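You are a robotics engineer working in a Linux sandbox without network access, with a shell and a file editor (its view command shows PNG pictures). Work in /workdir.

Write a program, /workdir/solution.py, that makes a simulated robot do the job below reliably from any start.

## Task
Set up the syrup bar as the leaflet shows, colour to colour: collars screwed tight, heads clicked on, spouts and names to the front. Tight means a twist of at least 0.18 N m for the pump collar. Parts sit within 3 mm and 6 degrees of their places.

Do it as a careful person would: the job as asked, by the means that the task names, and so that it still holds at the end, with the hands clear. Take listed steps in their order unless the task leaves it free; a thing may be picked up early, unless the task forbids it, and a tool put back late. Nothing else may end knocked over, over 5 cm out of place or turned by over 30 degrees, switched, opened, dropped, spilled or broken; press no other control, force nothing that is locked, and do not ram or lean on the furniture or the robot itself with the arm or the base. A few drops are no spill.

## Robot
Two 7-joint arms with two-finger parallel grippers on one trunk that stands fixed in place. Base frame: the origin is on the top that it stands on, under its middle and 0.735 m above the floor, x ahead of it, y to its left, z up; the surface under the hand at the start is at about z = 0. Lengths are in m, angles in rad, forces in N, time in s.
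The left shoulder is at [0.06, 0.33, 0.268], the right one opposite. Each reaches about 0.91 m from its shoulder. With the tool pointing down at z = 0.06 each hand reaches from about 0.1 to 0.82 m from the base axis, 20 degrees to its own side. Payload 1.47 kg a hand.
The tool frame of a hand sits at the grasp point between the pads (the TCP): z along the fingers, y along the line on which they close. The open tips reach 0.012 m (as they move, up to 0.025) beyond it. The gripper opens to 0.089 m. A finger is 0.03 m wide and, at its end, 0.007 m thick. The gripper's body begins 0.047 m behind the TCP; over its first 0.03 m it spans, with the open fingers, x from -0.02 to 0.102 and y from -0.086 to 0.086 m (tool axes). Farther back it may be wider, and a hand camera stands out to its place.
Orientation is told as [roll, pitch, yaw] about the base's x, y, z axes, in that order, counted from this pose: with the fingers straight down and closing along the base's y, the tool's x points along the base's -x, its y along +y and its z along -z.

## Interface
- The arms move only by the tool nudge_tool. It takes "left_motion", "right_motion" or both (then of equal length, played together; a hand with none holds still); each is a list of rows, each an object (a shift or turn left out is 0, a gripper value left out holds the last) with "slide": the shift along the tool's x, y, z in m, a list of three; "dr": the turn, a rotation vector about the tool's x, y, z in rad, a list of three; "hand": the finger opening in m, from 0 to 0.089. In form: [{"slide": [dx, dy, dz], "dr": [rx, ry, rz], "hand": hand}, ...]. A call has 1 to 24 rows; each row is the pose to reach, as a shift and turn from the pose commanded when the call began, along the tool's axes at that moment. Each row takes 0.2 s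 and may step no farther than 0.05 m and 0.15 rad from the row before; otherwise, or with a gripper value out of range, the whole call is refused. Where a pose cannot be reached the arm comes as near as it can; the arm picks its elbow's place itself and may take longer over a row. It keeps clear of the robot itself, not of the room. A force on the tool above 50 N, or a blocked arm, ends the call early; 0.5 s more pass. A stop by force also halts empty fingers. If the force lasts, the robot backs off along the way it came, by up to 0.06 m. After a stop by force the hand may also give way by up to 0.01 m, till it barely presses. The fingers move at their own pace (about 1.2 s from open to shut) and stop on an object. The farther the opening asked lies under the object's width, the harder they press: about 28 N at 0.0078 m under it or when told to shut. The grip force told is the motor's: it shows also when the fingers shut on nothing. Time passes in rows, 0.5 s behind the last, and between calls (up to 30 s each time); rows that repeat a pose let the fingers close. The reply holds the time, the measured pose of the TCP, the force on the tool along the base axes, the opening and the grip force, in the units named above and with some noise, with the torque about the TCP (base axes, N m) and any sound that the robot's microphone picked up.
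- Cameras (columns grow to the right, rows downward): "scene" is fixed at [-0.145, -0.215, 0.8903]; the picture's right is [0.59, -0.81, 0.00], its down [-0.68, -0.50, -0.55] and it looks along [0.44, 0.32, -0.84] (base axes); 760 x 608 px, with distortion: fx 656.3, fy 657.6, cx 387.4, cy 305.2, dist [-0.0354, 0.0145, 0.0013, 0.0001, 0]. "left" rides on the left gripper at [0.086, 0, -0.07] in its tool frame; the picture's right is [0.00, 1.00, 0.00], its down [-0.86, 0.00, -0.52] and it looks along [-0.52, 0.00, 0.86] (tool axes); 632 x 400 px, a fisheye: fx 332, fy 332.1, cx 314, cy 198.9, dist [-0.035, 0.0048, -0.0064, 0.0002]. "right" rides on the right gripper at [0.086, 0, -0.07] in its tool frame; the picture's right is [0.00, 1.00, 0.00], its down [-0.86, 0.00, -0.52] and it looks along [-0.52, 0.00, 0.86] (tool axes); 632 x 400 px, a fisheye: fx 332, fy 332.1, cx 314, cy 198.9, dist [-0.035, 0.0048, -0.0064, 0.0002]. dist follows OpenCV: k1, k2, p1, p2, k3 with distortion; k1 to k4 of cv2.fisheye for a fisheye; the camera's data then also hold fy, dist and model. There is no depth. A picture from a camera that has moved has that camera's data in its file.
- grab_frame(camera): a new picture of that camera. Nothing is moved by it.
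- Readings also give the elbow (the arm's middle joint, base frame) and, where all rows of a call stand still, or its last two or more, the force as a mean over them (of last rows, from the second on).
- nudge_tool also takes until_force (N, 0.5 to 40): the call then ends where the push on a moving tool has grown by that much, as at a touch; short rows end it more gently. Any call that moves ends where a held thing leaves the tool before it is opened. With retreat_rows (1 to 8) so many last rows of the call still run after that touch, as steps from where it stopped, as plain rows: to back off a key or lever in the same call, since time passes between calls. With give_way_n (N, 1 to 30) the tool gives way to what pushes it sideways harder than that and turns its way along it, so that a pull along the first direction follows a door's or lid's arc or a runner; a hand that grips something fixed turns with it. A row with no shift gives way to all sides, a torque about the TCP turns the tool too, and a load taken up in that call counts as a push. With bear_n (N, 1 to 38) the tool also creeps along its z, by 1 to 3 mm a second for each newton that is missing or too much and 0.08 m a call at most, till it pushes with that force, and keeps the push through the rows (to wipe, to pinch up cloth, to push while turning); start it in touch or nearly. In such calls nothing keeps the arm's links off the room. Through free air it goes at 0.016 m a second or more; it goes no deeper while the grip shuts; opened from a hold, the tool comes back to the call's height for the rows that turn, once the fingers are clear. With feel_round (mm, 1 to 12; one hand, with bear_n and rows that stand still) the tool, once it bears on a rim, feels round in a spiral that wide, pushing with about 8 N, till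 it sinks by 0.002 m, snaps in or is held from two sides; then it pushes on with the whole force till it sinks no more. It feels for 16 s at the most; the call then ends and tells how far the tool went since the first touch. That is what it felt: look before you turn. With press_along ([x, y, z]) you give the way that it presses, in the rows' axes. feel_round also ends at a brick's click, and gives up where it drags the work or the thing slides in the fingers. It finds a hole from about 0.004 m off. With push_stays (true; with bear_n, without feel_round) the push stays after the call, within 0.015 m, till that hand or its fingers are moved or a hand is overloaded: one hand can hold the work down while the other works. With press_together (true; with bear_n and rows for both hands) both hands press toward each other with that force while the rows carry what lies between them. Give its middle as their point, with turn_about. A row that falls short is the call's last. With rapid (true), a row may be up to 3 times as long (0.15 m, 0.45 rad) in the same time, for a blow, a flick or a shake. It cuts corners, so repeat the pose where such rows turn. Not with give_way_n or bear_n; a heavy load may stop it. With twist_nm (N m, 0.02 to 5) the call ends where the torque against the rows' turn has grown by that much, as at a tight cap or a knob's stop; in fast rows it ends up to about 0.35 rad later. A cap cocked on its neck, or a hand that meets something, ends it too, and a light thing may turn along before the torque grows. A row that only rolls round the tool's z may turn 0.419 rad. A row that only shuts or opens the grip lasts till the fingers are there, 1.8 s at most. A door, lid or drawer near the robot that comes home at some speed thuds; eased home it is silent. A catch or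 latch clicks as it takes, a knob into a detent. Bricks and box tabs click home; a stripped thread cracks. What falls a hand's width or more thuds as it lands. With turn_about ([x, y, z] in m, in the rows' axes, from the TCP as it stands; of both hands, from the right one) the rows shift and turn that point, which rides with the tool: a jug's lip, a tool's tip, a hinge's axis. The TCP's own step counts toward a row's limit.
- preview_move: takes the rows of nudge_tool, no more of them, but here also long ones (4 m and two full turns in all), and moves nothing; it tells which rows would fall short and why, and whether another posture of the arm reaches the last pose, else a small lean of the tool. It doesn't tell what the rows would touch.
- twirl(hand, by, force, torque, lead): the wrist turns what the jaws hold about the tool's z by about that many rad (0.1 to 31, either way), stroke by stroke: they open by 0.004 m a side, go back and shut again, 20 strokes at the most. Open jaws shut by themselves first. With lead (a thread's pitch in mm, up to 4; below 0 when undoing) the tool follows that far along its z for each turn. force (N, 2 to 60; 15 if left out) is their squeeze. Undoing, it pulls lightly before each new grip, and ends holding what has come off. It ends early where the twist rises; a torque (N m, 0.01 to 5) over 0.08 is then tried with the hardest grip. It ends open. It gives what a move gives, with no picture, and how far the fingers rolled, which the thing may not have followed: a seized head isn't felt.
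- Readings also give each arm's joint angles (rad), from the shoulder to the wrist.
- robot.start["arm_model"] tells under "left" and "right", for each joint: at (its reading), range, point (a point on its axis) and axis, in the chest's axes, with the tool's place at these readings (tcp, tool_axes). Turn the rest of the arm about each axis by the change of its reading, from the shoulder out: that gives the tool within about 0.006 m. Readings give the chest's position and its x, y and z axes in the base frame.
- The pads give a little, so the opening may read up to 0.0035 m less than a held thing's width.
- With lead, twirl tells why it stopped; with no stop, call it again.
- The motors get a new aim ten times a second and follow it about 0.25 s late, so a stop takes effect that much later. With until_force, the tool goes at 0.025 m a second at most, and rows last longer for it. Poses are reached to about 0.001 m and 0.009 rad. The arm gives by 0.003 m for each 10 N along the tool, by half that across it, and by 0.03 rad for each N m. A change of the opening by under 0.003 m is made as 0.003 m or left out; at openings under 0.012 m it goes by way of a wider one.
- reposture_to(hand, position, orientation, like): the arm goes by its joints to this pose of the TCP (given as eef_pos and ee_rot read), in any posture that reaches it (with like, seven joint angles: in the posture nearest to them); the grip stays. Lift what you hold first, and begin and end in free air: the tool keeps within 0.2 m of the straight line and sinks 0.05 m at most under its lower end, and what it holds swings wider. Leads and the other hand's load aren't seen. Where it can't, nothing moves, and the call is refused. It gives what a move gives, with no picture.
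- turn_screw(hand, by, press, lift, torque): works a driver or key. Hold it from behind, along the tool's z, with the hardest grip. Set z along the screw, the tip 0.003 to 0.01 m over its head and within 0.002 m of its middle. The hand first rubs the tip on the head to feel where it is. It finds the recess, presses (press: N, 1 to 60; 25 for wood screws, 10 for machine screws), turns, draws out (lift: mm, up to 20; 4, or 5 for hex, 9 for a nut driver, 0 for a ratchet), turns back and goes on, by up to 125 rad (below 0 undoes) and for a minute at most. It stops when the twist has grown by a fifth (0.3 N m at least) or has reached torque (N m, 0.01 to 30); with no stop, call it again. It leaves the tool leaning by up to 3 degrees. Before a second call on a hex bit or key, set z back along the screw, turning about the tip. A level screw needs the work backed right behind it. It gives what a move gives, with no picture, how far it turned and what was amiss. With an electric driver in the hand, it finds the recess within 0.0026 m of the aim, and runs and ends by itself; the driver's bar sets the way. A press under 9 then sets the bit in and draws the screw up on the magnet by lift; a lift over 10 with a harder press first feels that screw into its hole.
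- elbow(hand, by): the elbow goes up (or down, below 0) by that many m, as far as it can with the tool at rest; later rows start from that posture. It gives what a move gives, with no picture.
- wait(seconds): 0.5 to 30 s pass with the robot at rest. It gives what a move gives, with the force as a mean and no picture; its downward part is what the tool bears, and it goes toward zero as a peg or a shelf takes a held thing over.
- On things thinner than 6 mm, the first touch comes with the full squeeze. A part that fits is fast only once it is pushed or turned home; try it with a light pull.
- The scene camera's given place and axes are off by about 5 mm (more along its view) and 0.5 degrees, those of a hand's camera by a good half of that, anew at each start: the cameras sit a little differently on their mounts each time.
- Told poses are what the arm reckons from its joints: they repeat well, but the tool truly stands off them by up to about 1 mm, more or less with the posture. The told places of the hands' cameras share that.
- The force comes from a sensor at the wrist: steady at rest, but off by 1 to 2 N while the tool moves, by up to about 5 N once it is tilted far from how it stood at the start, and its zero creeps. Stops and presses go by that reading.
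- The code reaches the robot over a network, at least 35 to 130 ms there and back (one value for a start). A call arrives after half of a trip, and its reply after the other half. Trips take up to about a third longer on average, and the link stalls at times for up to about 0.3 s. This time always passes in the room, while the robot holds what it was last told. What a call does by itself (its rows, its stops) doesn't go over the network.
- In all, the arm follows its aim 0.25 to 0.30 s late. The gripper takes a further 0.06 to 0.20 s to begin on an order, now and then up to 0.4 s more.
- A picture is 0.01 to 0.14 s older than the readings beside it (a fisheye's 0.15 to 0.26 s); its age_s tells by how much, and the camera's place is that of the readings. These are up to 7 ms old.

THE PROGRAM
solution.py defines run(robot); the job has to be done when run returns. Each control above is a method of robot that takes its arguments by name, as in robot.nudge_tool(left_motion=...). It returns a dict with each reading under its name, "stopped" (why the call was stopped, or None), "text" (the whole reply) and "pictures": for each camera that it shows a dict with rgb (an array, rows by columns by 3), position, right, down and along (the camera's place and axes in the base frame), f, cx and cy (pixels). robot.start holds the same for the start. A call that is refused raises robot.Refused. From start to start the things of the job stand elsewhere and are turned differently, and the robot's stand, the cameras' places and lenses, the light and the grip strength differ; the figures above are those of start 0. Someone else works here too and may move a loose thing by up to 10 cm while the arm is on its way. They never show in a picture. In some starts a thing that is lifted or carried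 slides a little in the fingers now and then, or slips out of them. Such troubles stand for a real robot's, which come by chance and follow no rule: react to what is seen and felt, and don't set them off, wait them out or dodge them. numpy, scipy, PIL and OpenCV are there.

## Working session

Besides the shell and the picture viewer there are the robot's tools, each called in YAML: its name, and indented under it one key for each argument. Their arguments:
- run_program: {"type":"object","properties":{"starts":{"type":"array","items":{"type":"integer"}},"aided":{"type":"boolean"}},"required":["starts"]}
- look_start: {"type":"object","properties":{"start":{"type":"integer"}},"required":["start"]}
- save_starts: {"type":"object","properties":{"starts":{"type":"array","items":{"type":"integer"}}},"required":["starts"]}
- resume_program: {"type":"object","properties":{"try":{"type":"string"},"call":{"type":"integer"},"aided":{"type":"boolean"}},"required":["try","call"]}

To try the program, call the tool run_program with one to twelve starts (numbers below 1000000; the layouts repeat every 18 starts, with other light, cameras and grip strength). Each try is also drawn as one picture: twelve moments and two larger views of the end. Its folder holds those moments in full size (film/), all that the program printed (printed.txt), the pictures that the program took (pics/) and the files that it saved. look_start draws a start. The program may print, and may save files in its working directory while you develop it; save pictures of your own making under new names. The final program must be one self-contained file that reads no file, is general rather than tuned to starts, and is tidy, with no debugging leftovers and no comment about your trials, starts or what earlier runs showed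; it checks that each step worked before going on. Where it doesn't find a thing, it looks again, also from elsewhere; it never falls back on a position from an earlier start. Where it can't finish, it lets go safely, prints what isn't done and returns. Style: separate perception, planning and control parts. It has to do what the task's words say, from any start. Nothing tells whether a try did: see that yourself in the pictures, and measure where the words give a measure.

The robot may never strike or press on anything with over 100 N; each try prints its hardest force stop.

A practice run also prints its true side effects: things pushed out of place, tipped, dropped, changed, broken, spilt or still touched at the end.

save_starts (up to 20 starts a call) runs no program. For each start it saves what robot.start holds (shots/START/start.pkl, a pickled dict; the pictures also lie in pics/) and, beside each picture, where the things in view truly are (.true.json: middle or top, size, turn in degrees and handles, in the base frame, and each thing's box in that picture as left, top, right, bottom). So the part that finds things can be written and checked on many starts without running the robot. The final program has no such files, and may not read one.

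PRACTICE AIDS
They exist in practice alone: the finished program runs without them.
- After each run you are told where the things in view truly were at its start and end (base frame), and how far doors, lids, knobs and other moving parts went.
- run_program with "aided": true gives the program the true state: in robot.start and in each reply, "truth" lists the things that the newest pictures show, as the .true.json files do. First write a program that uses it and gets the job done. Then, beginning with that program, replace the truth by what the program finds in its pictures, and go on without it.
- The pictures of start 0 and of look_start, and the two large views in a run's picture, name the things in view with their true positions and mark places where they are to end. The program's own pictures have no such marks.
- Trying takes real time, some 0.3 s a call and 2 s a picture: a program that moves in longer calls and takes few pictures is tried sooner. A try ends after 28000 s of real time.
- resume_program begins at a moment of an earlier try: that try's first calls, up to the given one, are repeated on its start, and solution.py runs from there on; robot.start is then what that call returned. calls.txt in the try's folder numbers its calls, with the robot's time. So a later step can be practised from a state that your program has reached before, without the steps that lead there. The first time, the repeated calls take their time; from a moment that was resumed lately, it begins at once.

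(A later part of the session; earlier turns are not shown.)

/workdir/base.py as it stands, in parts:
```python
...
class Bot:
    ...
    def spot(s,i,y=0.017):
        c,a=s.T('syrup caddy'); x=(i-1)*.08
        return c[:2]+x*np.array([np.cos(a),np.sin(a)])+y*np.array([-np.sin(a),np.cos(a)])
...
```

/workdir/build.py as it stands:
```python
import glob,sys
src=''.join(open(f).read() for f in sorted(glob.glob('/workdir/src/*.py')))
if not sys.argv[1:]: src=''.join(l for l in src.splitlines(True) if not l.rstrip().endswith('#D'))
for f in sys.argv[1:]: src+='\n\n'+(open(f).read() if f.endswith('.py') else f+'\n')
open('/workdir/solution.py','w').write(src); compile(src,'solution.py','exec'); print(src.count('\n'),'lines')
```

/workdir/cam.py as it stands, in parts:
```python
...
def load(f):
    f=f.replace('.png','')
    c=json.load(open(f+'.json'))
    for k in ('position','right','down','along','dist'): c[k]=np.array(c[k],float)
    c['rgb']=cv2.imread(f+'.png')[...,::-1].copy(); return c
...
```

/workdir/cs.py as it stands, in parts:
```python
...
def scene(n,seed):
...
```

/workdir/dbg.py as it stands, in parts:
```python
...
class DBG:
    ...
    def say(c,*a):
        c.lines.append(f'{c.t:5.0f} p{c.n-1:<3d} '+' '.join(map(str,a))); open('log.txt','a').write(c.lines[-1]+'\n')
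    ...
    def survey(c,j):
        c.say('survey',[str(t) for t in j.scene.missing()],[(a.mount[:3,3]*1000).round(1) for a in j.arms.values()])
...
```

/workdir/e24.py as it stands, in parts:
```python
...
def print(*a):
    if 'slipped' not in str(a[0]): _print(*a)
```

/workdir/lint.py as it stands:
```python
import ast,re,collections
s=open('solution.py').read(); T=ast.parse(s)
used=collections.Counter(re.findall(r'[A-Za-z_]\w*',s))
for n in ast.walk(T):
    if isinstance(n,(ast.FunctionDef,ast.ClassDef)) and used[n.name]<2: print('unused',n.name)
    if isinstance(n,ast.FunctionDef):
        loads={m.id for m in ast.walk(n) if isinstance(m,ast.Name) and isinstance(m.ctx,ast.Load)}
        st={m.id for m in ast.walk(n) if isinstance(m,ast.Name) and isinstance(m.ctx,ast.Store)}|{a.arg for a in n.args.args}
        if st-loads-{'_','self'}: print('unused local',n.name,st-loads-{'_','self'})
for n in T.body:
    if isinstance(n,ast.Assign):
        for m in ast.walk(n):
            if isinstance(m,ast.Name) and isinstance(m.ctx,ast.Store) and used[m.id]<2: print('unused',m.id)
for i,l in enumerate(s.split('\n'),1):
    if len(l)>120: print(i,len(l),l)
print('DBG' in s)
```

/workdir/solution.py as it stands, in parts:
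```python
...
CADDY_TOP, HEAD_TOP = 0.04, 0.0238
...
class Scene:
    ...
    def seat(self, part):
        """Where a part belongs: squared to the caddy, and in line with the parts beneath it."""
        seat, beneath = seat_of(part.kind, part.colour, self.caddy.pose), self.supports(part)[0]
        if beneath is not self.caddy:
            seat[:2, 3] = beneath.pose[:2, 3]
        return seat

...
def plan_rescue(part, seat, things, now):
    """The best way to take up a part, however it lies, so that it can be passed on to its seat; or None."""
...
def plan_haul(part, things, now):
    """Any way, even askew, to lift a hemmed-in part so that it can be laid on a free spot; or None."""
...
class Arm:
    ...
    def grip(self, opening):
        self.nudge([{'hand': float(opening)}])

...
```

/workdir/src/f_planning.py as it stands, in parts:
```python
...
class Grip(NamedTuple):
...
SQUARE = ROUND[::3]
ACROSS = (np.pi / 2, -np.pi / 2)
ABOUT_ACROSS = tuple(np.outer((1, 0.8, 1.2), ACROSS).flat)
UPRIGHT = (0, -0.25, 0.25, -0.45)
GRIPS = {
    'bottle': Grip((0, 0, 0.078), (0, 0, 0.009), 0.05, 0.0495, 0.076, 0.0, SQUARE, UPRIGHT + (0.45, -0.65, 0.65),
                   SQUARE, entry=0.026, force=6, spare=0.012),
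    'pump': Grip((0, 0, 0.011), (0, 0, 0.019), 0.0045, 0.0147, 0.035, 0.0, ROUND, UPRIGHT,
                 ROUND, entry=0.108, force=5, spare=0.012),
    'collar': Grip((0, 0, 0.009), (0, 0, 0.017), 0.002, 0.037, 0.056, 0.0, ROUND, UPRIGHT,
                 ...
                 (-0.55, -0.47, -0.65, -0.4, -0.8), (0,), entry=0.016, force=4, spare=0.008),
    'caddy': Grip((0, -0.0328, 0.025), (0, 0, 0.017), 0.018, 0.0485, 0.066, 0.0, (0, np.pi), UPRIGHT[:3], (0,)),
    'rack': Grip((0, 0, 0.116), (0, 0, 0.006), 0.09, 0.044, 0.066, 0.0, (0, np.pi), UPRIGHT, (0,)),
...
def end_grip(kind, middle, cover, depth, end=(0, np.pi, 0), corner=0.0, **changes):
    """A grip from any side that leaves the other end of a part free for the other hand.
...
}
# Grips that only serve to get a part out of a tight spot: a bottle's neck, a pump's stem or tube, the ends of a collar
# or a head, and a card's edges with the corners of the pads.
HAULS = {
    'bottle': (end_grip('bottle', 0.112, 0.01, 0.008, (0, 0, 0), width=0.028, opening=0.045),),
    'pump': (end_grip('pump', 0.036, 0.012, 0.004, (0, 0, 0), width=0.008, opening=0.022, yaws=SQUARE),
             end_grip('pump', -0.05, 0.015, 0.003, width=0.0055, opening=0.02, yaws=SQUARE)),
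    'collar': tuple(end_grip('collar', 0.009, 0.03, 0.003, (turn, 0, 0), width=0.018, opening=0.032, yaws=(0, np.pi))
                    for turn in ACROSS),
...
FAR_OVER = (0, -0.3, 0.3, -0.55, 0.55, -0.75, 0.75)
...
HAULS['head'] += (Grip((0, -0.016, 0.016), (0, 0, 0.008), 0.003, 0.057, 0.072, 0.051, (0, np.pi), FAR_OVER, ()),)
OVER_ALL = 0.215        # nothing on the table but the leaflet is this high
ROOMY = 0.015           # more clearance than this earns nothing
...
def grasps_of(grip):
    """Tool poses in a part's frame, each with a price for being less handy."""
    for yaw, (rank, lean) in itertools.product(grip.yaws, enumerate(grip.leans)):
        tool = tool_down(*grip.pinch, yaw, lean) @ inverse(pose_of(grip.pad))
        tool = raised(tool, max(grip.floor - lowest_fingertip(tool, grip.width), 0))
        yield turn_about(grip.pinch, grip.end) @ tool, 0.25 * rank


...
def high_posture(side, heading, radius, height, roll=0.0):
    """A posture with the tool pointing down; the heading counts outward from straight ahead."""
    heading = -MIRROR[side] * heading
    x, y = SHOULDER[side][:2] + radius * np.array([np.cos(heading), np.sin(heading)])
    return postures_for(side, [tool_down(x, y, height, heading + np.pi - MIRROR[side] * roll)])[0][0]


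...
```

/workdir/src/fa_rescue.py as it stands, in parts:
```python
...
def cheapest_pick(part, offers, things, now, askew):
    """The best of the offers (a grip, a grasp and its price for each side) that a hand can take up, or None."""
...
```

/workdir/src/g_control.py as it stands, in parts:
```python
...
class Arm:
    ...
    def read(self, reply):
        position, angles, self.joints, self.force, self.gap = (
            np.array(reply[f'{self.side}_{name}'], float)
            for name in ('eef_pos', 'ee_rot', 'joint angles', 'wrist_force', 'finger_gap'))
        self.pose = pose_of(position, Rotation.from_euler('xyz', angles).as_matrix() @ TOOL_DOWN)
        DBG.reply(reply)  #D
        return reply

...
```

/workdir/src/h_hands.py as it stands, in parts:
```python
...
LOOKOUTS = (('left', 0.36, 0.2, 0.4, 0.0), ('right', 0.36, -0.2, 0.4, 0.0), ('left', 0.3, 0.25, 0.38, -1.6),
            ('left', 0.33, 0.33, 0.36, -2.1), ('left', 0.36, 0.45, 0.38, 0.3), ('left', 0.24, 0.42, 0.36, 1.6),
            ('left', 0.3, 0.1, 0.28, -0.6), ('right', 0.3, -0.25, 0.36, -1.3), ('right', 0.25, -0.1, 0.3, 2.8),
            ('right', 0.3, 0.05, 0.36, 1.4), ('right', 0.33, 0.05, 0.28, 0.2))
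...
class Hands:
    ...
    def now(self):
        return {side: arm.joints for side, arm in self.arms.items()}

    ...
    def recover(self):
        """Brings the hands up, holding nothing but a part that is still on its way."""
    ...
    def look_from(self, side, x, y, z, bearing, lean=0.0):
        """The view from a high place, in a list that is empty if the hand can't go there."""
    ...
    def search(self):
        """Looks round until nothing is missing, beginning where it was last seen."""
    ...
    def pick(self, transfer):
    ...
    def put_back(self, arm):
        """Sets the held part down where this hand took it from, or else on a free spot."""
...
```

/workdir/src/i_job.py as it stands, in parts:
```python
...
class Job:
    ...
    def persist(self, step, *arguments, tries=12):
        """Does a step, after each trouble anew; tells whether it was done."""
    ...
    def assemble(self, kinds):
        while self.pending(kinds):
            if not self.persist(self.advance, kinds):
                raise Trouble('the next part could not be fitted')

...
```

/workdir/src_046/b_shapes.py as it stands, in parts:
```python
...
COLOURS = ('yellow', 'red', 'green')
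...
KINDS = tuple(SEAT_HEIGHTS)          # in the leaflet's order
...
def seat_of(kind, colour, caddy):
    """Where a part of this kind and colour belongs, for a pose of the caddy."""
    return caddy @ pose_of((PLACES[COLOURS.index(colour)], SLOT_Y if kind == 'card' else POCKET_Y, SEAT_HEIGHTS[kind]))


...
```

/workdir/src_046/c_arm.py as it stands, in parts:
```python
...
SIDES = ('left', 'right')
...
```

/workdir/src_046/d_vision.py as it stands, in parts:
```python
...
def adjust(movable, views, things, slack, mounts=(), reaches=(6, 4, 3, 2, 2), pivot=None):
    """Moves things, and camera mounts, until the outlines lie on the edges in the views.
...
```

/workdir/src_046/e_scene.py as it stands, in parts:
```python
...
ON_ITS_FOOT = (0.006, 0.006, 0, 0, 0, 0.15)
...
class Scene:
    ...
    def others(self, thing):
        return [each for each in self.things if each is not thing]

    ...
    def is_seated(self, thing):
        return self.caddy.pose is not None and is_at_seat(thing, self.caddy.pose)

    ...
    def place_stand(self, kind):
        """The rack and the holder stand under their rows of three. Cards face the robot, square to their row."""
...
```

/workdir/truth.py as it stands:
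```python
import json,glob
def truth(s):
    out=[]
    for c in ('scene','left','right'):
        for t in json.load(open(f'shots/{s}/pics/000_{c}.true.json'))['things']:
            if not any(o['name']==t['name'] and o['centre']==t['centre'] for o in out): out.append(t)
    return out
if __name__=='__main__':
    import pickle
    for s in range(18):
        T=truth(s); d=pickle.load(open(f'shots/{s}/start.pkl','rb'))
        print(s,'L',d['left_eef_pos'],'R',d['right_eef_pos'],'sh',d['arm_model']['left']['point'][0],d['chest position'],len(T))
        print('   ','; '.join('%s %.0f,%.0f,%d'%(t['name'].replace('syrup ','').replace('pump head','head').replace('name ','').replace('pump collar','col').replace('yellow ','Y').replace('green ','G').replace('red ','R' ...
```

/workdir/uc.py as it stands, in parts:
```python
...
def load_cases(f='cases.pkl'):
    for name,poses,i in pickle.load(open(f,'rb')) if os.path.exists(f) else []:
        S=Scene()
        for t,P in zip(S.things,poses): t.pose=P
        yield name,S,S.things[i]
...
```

View /workdir/v/a.png

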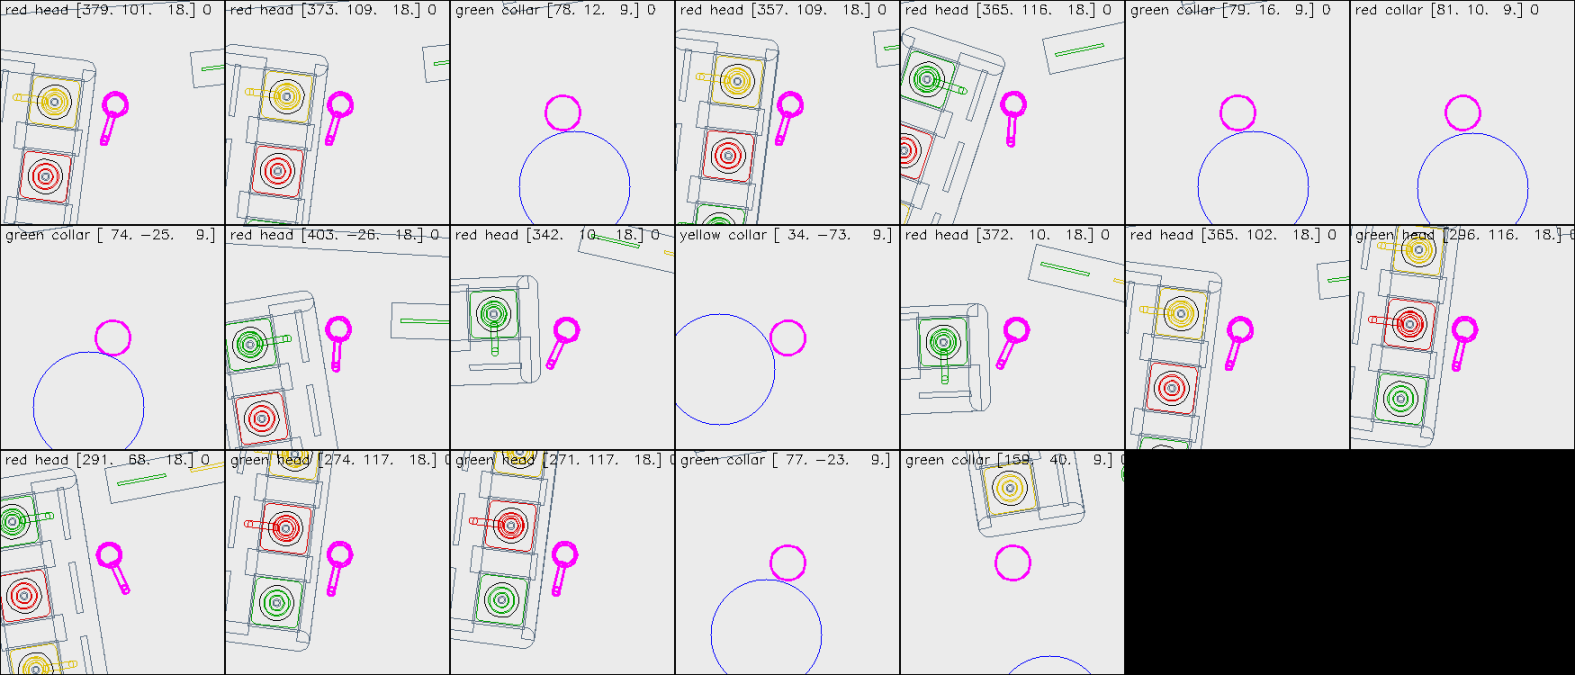

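```bash
cd /workdir && python3 - <<'E'
import sys; sys.argv=['cs.py','0','0']
exec(open('cs.py').read())
S=scene(16,0)
for k in KINDS[:3]:
    for c in COLOURS: S.parts[k][c].pose=seat_of(k,c,S.caddy.pose)
S.parts['collar']['yellow'].pose=None
pickle.dump([t.pose for t in S.things],open('pre268.pkl','wb'))
E
cat > dbg268.py <<'E'
def _resume(j):
    S=j.scene
    for t,p in zip(S.things,pickle.load(open('/workdir/pre268.pkl','rb'))):
        t.pose=p
        if S.is_seated(t): j.done.add(t)
    H=j.hands; views=[]
    for lo in LOOKOUTS[:3]+LOOKOUTS[-4:]: views+=H.look_from(*lo)
    body=[t for t in S.loose if t.pose is not None and t.kind!='pump']
    adjust(body,views,S.things,ON_ITS_FOOT,[a.mount for a in H.arms.values()])
    S.place_stand('card'); DBG.survey(H); H.survey=lambda:None
    j.assemble(KINDS[:3])
    for colour,leans,run_in in (('red',(-.75,),0),('green',(.55,),.06)):
        head=S.parts['head'][colour]; g=HAULS['head'][-1]._replace(leans=leans,run_in=run_in)
        t=cheapest_pick(head,[(g,x,dict.fromkeys(SIDES,0)) for x,_ in grasps_of(g)],S.others(head),H.now(),.6)
        DBG.say('forced',colour,bool(t))
        if t: j.persist(lambda:H.put_back(H.pick(t)),tries=1); H.recover(); H.search()
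DBG.resume=_resume
E
python3 build.py dbg.py dbg268.py 'DBG.STOP=8'
```

```text
2591 lines
```

resume_program:
  try: "046_start268"
  call: 324
  aided: true

```text
start 268: the program ran to its end; ended at 1407 s after 387 calls; force stops 0; side effects: none; picture: runs/047_start268/film.png
truly, at the start (base frame, m): syrup caddy middle [0.347, 0.163, 0.02], turned -88.0 degrees; yellow syrup bottle middle [0.318, 0.468, 0.061], turned -37.0 degrees; yellow syrup pump middle [0.429, 0.349, 0.088], turned -120.0 degrees; yellow name card middle [0.428, -0.124, 0.028], turned -103.0 degrees; red syrup bottle middle [0.233, 0.477, 0.061], turned -43.0 degrees; red syrup pump middle [0.491, 0.456, 0.088], turned -120.0 degrees; red name card middle [0.41, -0.202, 0.028], turned -103.0 degrees; green syrup bottle middle [0.205, 0.201, 0.061], turned -159.0 degrees; green syrup pump middle [0.46, 0.402, 0.088], turned -120.0 degrees; green name card middle [0.445, -0.046, 0.028], turned -103.0 degrees; pump collar middle [0.163, 0.014, 0.009], turned -69.0 degrees; yellow pump head middle [0.293, -0.159, 0.012], turned -75.0 degrees; pump collar middle [0.17, -0.052, 0.009], turned -10.0 degrees; red pump head middle [0.331, -0.031, 0.012], turned -115.0 degrees; pump collar middle [0.214, -0.192, 0.009], turned -121.0 degrees; green pump head middle [0.235, -0.073, 0.012], turned -119.0 degrees
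truly, at the end (base frame, m): syrup caddy middle [0.347, 0.163, 0.02], turned -88.0 degrees; yellow syrup bottle middle [0.363, 0.244, 0.075], turned -87.0 degrees; yellow syrup pump middle [0.362, 0.244, 0.104], turned -149.0 degrees; yellow name card middle [0.307, 0.243, 0.047], turned -88.0 degrees; red syrup bottle middle [0.365, 0.163, 0.075], turned -178.0 degrees; red syrup pump middle [0.365, 0.163, 0.104], turned -152.0 degrees; red name card middle [0.31, 0.163, 0.047], turned -88.0 degrees; green syrup bottle middle [0.367, 0.084, 0.075], turned -177.0 degrees; green syrup pump middle [0.368, 0.084, 0.104], turned -145.0 degrees; green name card middle [0.313, 0.082, 0.047], turned -88.0 degrees; pump collar middle [0.365, 0.163, 0.132], turned -110.0 degrees; yellow pump head middle [0.346, 0.244, 0.181], turned -89.0 degrees; pump collar middle [0.363, 0.244, 0.132], turned -15.0 degrees; red pump head middle [0.349, 0.163, 0.18], turned -89.0 degrees; pump collar middle [0.367, 0.084, 0.132], turned -98.0 degrees; green pump head middle [0.352, 0.083, 0.181], turned -88.0 degrees
Trouble: the yellow collar was hemmed in
The syrup bar is set up.
done 15 pictures 68 cpu 34
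```

```bash
cd /workdir && cut -c1-210 runs/047_start268/log.txt | head -90
```

```text
  755 p6   survey ['yellow collar'] [array([ 0.4,  2.1, -2. ]), array([ 1.3, -4.1,  4.5])]
  766 p8   found yellow collar [0.99 0.28] [ 84.8 -19.1  -0. ] 0  err [-0.2 -0.1 -0. ] true -10.0 0
  778 p9      fit yellow collar 0.00/0.00 [ 84.8 -19.1  -0. ] -0.1 0.0  err [-0.2 -0.1 -0. ] true -10.0 0
  787 p10     fit yellow collar 0.69/1.00 [ 85.2 -19.4  -0. ] -0.0 0.0  err [ 0.2 -0.4 -0. ] true -10.0 0
  793 p11     fit yellow collar 0.66/1.00 [ 85.1 -19.6   0. ] -0.1 0.0  err [ 0.1 -0.6  0. ] true -10.0 0
  795 p11  took yellow collar r [ 96.9 -18.7  29.7] F [-1.7 -0.9  0.2] gap 0.0365 q [1.  0.2 0.1 2.5 0.8 1.  0.4]
  822 p11  TROUBLE <run_path>.Trouble: the yellow collar was hemmed in
  835 p13  found yellow collar [0.   0.03] [ 287.6 -300.2   -0. ] 0  err [ 0.6 -0.2 -0. ] true -10.0 0
  853 p14     fit yellow collar 0.79/1.00 [ 287.1 -300.3   -0. ] 0.7 0.0  err [ 0.1 -0.3 -0. ] true -10.0 0
  863 p15     fit yellow collar 0.78/1.00 [ 286.9 -300.4   -0. ] 0.5 0.0  err [-0.1 -0.4 -0. ] true -10.0 0
  866 p16     fit yellow collar 0.78/1.00 [ 286.8 -300.5   -0. ] 0.7 0.0  err [-0.2 -0.5 -0. ] true -10.0 0
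  868 p16  took yellow collar l [ 285.3 -296.6   29.1] F [0.3 0.5 0.1] gap 0.0367 q [ 1.2  0.8 -0.   1.6 -0.1  0.5  0.3]
  878 p17     held yellow collar 0.92/0.00 [361.8 242.4 224.6] 1.9 0.0  err [-0.2 -0.6 -0.4] true -9.0 0 inh [-1.2  0.  20.1]
  878 p17     fit yellow pump 0.42/0.24; yellow bottle 0.98/0.47 [361.5 243.7 136. ] -88.7 0.0  err [-1.5 -0.3 -0. ] true -150.0 0
  882 p18     held yellow collar 0.94/0.00 [361.4 243.6 187.9] 1.9 0.0  err [-0.6 -0.4 -0.1] true -9.0 0 inh [-0.9 -0.1 20.6]
  882 p18     fit yellow pump 0.00/0.00; yellow bottle 0.91/0.43 [361.5 243.8 136. ] -89.0 0.0  err [-1.5 -0.2 -0. ] true -150.0 0
  884 p18  over yellow collar l [358.9 248.4 213.5] F [-0.1  0.3 -0.5] gap 0.0367 q [ 0.2 -0.7 -0.   2.7  0.2  0.9 -1. ]
  890 p18  down 5.8 True yellow collar l [360.1 247.1 158.1] F [0.5 0.1 0.4] gap 0.0367 q [ 0.2 -0.6 -0.   2.8  0.2  0.7 -1. ]
  897 p19     fit yellow collar 0.62/0.92; yellow pump 0.74/0.57; yellow bottle 0.90/0.38 [361.5 243.3 129. ] 2.0 0.0  err [-0.5 -0.7  0. ] true -9.0 0
  901 p20     fit yellow collar 0.62/0.92; yellow pump 0.70/0.63; yellow bottle 0.82/0.40 [361.9 243.  129. ] 1.3 0.0  err [-0.1 -1.  -0. ] true -9.0 0
  905 p21     fit yellow collar 0.73/0.92; yellow pump 0.60/0.66; yellow bottle 0.77/0.39 [362.  242.7 129. ] 0.4 0.0  err [ 0.  -1.3 -0. ] true -9.0 0
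  907 p21  took yellow collar l [362.  243.2 155.5] F [0.2 1.  0. ] gap 0.0372 q [ 0.3 -0.4  0.   2.7  0.   0.9 -0.2]
  958 p21     reply the twist at the wrist rose to the torque asked for {}
  958 p21  twirl the twist at the wrist rose to the torque asked for 11.868 None yellow collar l [362.4 244.1 150.4] F [-0.2  0.6 -0.4] gap 0.0548 q [ 0.9 -0.5 -0.7  2.7 -0.4  0.9 -2.2]
  962 p22     fit yellow collar 0.59/0.87 [362.8 244.7 122. ] -88.7 0.0  err [ 0.8  0.7 -1. ] true -15.0 0
  962 p22  verify [-1.9  0.8 -1. ] -0.6 yellow collar
  962 p22  forced red False
  962 p22  forced green True
  968 p23     fit green head 0.84/1.00 [249.4 -81.5  -0. ] -119.4 0.0  err [ 0.4 -0.6 -0. ] true -119.0 0
  976 p24     fit green head 0.95/1.00 [248.7 -81.2  -0. ] -119.2 0.0  err [-0.2 -0.4 -0. ] true -119.0 0
  982 p25     fit green head 0.92/1.00 [248.5 -81.1  -0. ] -119.1 0.0  err [-0.4 -0.3 -0. ] true -119.0 0
  984 p25  took green head l [237.  -70.3  29.5] F [-0.4  0.2  0.1] gap 0.0575 q [ 1.   0.2  0.1  2.5  1.3  0.5 -2.2]
 1035 p27  found green head [0.05 1.59] [ 316.9 -305.1   -0. ] 0  err [ 0.9 -0.1 -0. ] true -90.0 0
 1048 p28     fit red head 0.90/1.00 [345.3 -38.3   0. ] -115.0 0.0  err [-0.2 -0.6  0. ] true -115.0 0
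 1058 p29     fit red head 0.81/1.00 [345.3 -38.9  -0. ] -115.3 0.0  err [-0.1 -1.  -0. ] true -115.0 0
 1062 p30     fit red head 0.83/1.00 [345.3 -38.9  -0. ] -115.3 0.0  err [-0.2 -1.  -0. ] true -115.0 0
 1064 p30  took red head l [345.  -39.5  28.4] F [-0.3  0.3 -0.1] gap 0.0255 q [ 0.9  0.3  0.   2.3 -0.   0.6  0.2]
 1070 p31     held red head 0.94/0.00 [364.2 162.8 220.7] -88.6 0.1  err [ 0.2 -1.6 -0.3] true -90.0 0 inh [-16.4   4.1  16. ]
 1070 p31     fit red pump 0.65/0.81; red collar 0.53/0.92; red bottle 0.91/0.36 [364.6 162.6 136. ] -88.1 0.0  err [-0.4 -0.4 -0. ] true -152.0 0
 1073 p32     held red head 0.85/0.00 [364.2 162.5 188.2] -88.0 0.1  err [ 0.3 -1.1  0.2] true -89.0 0 inh [-16.3   4.8  16.6]
 1073 p32     fit red pump 0.51/0.66; red collar 0.63/0.91; red bottle 0.92/0.38 [364.7 162.6 136. ] -87.6 0.0  err [-0.3 -0.4 -0. ] true -152.0 0
 1075 p32  over red head l [365.2 163.  212. ] F [-0.1  0.5 -0.5] gap 0.0255 q [ 0.5 -0.4 -0.   2.5  0.   1.1  0.2]
 1077 p32  down 10.7 True red head l [365.8 162.4 206.1] F [-0.4  0.5  0.3] gap 0.0255 q [ 0.5 -0.4 -0.   2.5  0.   1.   0.2]
 1082 p32  felt 7.1 red head l [365.6 163.7 202.5] F [-0.7 -0.8  7. ] gap 0.0253 q [ 0.5 -0.4 -0.   2.5  0.   1.   0.2]
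 1086 p33     fit red head 0.88/0.96 [364.2 162.5 173.4] -89.3 0.0  err [-0.8 -0.7 -0.6] true -89.0 0
 1086 p33  verify [ 0.1 -0.5  0.4] -1.2 red head
 1104 p33     reply None {'heard': 'snap'}
 1104 p33  press 0.3 True red head l [365.1 162.6 216.1] F [-0.4  0.1 20.1] gap 0.0 q [ 0.5 -0.4  0.   2.5 -0.   1.1  0. ]
 1108 p34     fit red head 0.83/0.89 [365.1 162.2 167.4] -88.7 0.0  err [ 0.1 -1.1 -0.6] true -89.0 1
 1108 p34  verify [0.4 0.4 0.4] -0.6 red head
 1116 p35     fit yellow head 0.86/1.00 [ 308.7 -156.1   -0. ] -75.0 0.0  err [ 0.2 -1.2 -0. ] true -75.0 0
 1126 p36     fit yellow head 0.70/1.00 [ 308.6 -156.2   -0. ] -75.3 0.0  err [ 0.1 -1.3 -0. ] true -75.0 0
 1130 p37     fit yellow head 0.64/1.00 [ 308.7 -156.3   -0. ] -75.4 0.0  err [ 0.2 -1.3 -0. ] true -75.0 0
 1132 p37  took yellow head l [ 308.5 -156.2   28.2] F [-0.2  0.6  0.1] gap 0.0255 q [ 1.1  0.5  0.   1.9 -0.   0.7  1.1]
 1139 p38     held yellow head 0.88/0.00 [362.1 242.2 220.6] -87.3 0.0  err [ 0.1 -1.6 -0.4] true -89.0 0 inh [-15.5   4.6  15.8]
 1139 p38     fit yellow pump 0.55/0.81; yellow collar 0.48/0.92; yellow bottle 0.96/0.36 [361.9 243.5 136. ] -89.2 0.0  err [-0.1 -0.5 -0. ] true -149.0 0
 1142 p39     held yellow head 0.84/0.00 [361.  242.5 187.4] -88.9 0.1  err [ 0.  -1.8  0.4] true -90.0 0 inh [-15.8   4.3  16.6]
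 1142 p39     fit yellow pump 0.40/0.65; yellow collar 0.62/0.92; yellow bottle 0.96/0.38 [361.8 243.4 136. ] -88.7 0.0  err [-0.2 -0.6 -0. ] true -149.0 0
 1143 p39  over yellow head l [362.3 245.1 213.4] F [-0.3  0.2  0. ] gap 0.0255 q [ 0.3 -0.5 -0.   2.6  0.   1.1 -0. ]
 1146 p39  down 10.0 True yellow head l [363.  245.  205.2] F [-0.2  0.3 -0.6] gap 0.0255 q [ 0.3 -0.5  0.   2.6  0.   1.1 -0. ]
 1150 p39  felt 7.2 yellow head l [362.7 244.5 202.4] F [-0.4 -0.8  5. ] gap 0.0255 q [ 0.3 -0.5  0.   2.6  0.   1.1 -0. ]
 1154 p40     fit yellow head 0.73/0.95 [362.2 243.2 174.3] -89.0 0.0  err [ 0.2 -1.1  0.3] true -89.0 0
 1154 p40  verify [0.3 0.3 1.3] -0.8 yellow head
 1167 p40     reply None {'heard': 'snap'}
 1167 p40  press 1.4 True yellow head l [362.6 243.3 217.2] F [-1.3  0.7 11. ] gap 0.0 q [ 0.3 -0.5  0.   2.6  0.   1.1 -0.2]
 1171 p41     fit yellow head 0.81/0.89 [361.9 243.5 167.9] -89.5 0.0  err [-0.1 -0.6 -1.1] true -89.0 0
 1171 p41  verify [-0.1  0.1  0.9] -1.3 yellow head
 1176 p42     fit green head 0.89/1.00 [ 316.5 -304.9   -0. ] -89.7 0.0  err [ 0.5  0.  -0. ] true -90.0 0
 1185 p43     fit green head 0.90/1.00 [ 316.2 -304.9   -0. ] -89.8 0.0  err [ 0.2 -0.  -0. ] true -90.0 0
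 1190 p44     fit green head 0.77/1.00 [ 316. -305.    0.] -90.0 0.0  err [ 0. -0.  0.] true -90.0 0
 1191 p44  took green head r [ 318.4 -305.    30.4] F [-0.6 -0.6  0.3] gap 0.0255 q [ 0.  -0.1  0.   2.8  0.1  0.7  0.2]
 1202 p45     held green head 0.91/0.00 [367.6  82.1 220.4] -88.2 0.3  err [-0.3 -0.4  0.4] true -88.0 0 inh [-12.5   4.6  22.3]
 1202 p45     fit green pump 0.48/0.82; green collar 0.63/0.88; green bottle 0.69/0.39 [367.3  83.5 136. ] -86.8 0.0  err [0.3 0.5 0. ] true -146.0 0
 1206 p46     held green head 0.93/0.00 [367.2  85.  188.3] -88.2 0.4  err [ 0.1 -0.5  0.2] true -88.0 1 inh [-12.9   4.8  22.2]
 1206 p46     fit green pump 0.46/0.72; green collar 0.63/0.86; green bottle 0.64/0.40 [367.2  83.5 136. ] -85.9 0.0  err [0.2 0.5 0. ] true -146.0 0
 1207 p46  over green head r [369.2  83.  214.3] F [-0.8 -0.6  0. ] gap 0.0255 q [0.8 0.2 0.  1.8 0.2 1.2 1. ]
 1210 p46  down 10.8 True green head r [369.9  83.4 207.9] F [-1.3 -0.9  0.2] gap 0.0255 q [0.8 0.3 0.  1.8 0.2 1.2 1. ]
 1214 p46  felt 7.2 green head r [369.6  83.  204.3] F [-1.6 -1.5  6.8] gap 0.0255 q [0.8 0.3 0.  1.8 0.2 1.2 1. ]
 1218 p47     fit green head 0.95/1.00 [366.8  83.3 173.7] -88.5 0.0  err [-1.1 -0.1 -0.3] true -88.0 0
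 1218 p47  verify [ 0.2 -0.3  0.7] -0.4 green head
 1235 p47     reply None {'heard': 'snap'}
 1235 p47  press 1.5 True green head r [367.5  83.5 217.3] F [ 0.5 -0.6 14.9] gap 0.0 q [ 0.9  0.1  0.1  1.9 -0.   1.1  0.9]
 1239 p48     fit green head 0.83/0.92 [367.4  83.3 169.2] -88.2 0.0  err [-0.6 -0.2  0.2] true -88.0 1
 1239 p48  verify [0.2 0.3 2.2] -0.1 green head
 1247 p49     fit green card 0.00/0.00 [445.7 -45.7   5. ] -102.6 0.0  err [0.7 0.3 0. ] true -103.0 0
 1256 p50     fit green card 0.98/1.00 [446.2 -45.5   5. ] -102.6 0.0  err [1.2 0.5 0. ] true -103.0 0
 1260 p51     fit green card 0.89/1.00 [446.2 -45.3   5. ] -102.6 0.0  err [1.2 0.7 0. ] true -103.0 0
 1262 p51  took green card r [433.5 -42.3  53.4] F [1.4 0.8 1.1] gap 0.052 q [ 0.7  0.2  0.   2.4 -1.2  0.5 -1.1]
 1269 p52     held green card 1.00/0.00 [312.1  81.6 228.3] -88.1 0.2  err [1.2 0.6 0.3] true -88.0 0 inh [ 2.9 -0.5 27.8]
 1269 p52     fit caddy 0.67/0.28 [347.5 163.3   0. ] -88.1 0.0  err [0.5 0.3 0. ] true -88.0 0
```

```bash
cd /workdir && python3 - <<'E'
import re
P='src/f_planning.py'; s=open(P).read()
a=s.index('# Grips that only serve to get'); b=s.index('OVER_ALL = 0.215')
s=s[:a]+'''# Grips that only serve to get a part out of a tight spot.
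HAULS = {
    # by the neck
    'bottle': (end_grip('bottle', 0.112, 0.01, 0.008, (0, 0, 0), width=0.028, opening=0.045),),
    # by the stem or by the tube
    'pump': (end_grip('pump', 0.036, 0.012, 0.004, (0, 0, 0), width=0.008, opening=0.022, yaws=SQUARE),
             end_grip('pump', -0.05, 0.015, 0.003, width=0.0055, opening=0.02, yaws=SQUARE)),
    # leaning far over, or by top and bottom
    'collar': (GRIPS['collar']._replace(leans=FAR_OVER, opening=0.05),
               *[end_grip('collar', 0.009, 0.03, 0.003, (turn, 0, 0), width=0.018, opening=0.032, yaws=ALONG)
                 for turn in ACROSS]),
    # by its back and the tip of its spout, or by top and bottom
    'head': (Grip((0, -0.016, 0.016), (0, 0, 0.008), 0.003, 0.057, 0.072, 0.051, ALONG, FAR_OVER, ()),
             *[end_grip('head', 0.012, 0.03, 0.003, (turn, 0, 0), width=HEAD_TOP, opening=0.038, yaws=ALONG)
               for turn in ACROSS]),
    # with the corners of the pads
    'card': tuple(end_grip('card', 0.023, 0.04, 0.002, (0, turn, 0), corner, yaws=ACROSS, width=width - 0.002,
                           opening=width + 0.009, squeeze=width - 0.006)
                  for corner in (-0.015, 0.015) for turn, width in zip(SQUARE, (0.052, 0.046) * 2)),
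}
'''+s[b:]
s=s.replace("ACROSS = (np.pi / 2, -np.pi / 2)\n","ALONG, ACROSS = (0, np.pi), (np.pi / 2, -np.pi / 2)\n",1)
s=s.replace("UPRIGHT = (0, -0.25, 0.25, -0.45)\n","UPRIGHT = (0, -0.25, 0.25, -0.45)\nFAR_OVER = (0, -0.3, 0.3, -0.55, 0.55, -0.75, 0.75)\n",1)
s=s.replace("0.066, 0.0, (0, np.pi), UPRIGHT","0.066, 0.0, ALONG, UPRIGHT")
open(P,'w').write(s)
E
python3 build.py && python3 lint.py; cat > x12.py <<'E'
from uc import *
import time
now={h:high_posture(h,0,.3,.4) for h in SIDES}
for name,S,p in load_cases():
    t0=time.time(); r=plan_rescue(p,S.seat(p),S.things,now); t=plan_haul(p,S.things,now)
    print(name,bool(r),t and (round(t.price,1),t.pick.side,t.grip.width,t.grip.run_in),round(time.time()-t0))
E
python3 x12.py; grep -n "ALONG" solution.py | head -3;  bash mall.sh >/dev/null 2>&1; grep -c "done 15" /tmp/a.txt /tmp/b.txt; grep -i "trouble\|error" /tmp/a.txt /tmp/b.txt
```

```text
2453 lines
unused __str__
False
027_start1:73:yellow:pump False (np.float64(1.1), 'left', 0.0055, 0.0) 5
027_start1:184:green:collar True (np.float64(3.2), 'left', 0.037, 0.0) 6
027_start3:143:yellow:head False (np.float64(2.5), 'left', 0.0238, 0.0) 4
027_start6:124:yellow:head False None 7
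027_start8:187:red:card False None 8
027_start9:59:green:pump False (np.float64(0.3), 'right', 0.008, 0.0) 6
027_start12:59:green:pump False (np.float64(0.0), 'left', 0.008, 0.0) 4
027_start13:109:yellow:collar False None 5
027_start15:60:green:pump False (np.float64(3.7), 'left', 0.008, 0.0) 5
027_start12:227:red:head False (np.float64(4.0), 'left', 0.021, 0.0) 6
026_9 True (np.float64(1.2), 'left', 0.037, 0.0) 4
026_10 False (np.float64(2.1), 'left', 0.0495, 0.0) 4
026_10 False (np.float64(2.0), 'left', 0.008, 0.0) 4
026_11 False (np.float64(4.6), 'left', 0.028, 0.0) 4
026_11 False (np.float64(4.3), 'right', 0.037, 0.06) 5
026_12 False (np.float64(2.5), 'right', 0.028, 0.0) 5
026_12 False None 6
026_14 False (np.float64(0.9), 'left', 0.008, 0.0) 5
037_start52:197:red:head False (np.float64(0.7), 'right', 0.0238, 0.0) 4
037_start54:153:yellow:collar False None 5
1119:ALONG, ACROSS = (0, np.pi), (np.pi / 2, -np.pi / 2)
1134:    'caddy': Grip((0, -0.0328, 0.025), (0, 0, 0.017), 0.018, 0.0485, 0.066, 0.0, ALONG, UPRIGHT[:3], (0,)),
1135:    'rack': Grip((0, 0, 0.116), (0, 0, 0.006), 0.09, 0.044, 0.066, 0.0, ALONG, UPRIGHT, (0,)),
/tmp/a.txt:9
/tmp/b.txt:9
```

```bash
cd /workdir && cp solution.py solution_048.txt && cp -r src src_048 && python3 build.py && python3 lint.py; diff solution.py solution_048.txt && echo same; wc -l solution.py; ls runs | tail -5; df -h . | tail -1
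```

```text
2453 lines
unused __str__
False
same
2453 solution.py
046_start266
046_start267
046_start268
046_start269
047_start268
/dev/vda        252G   14G   68G  17% /
```

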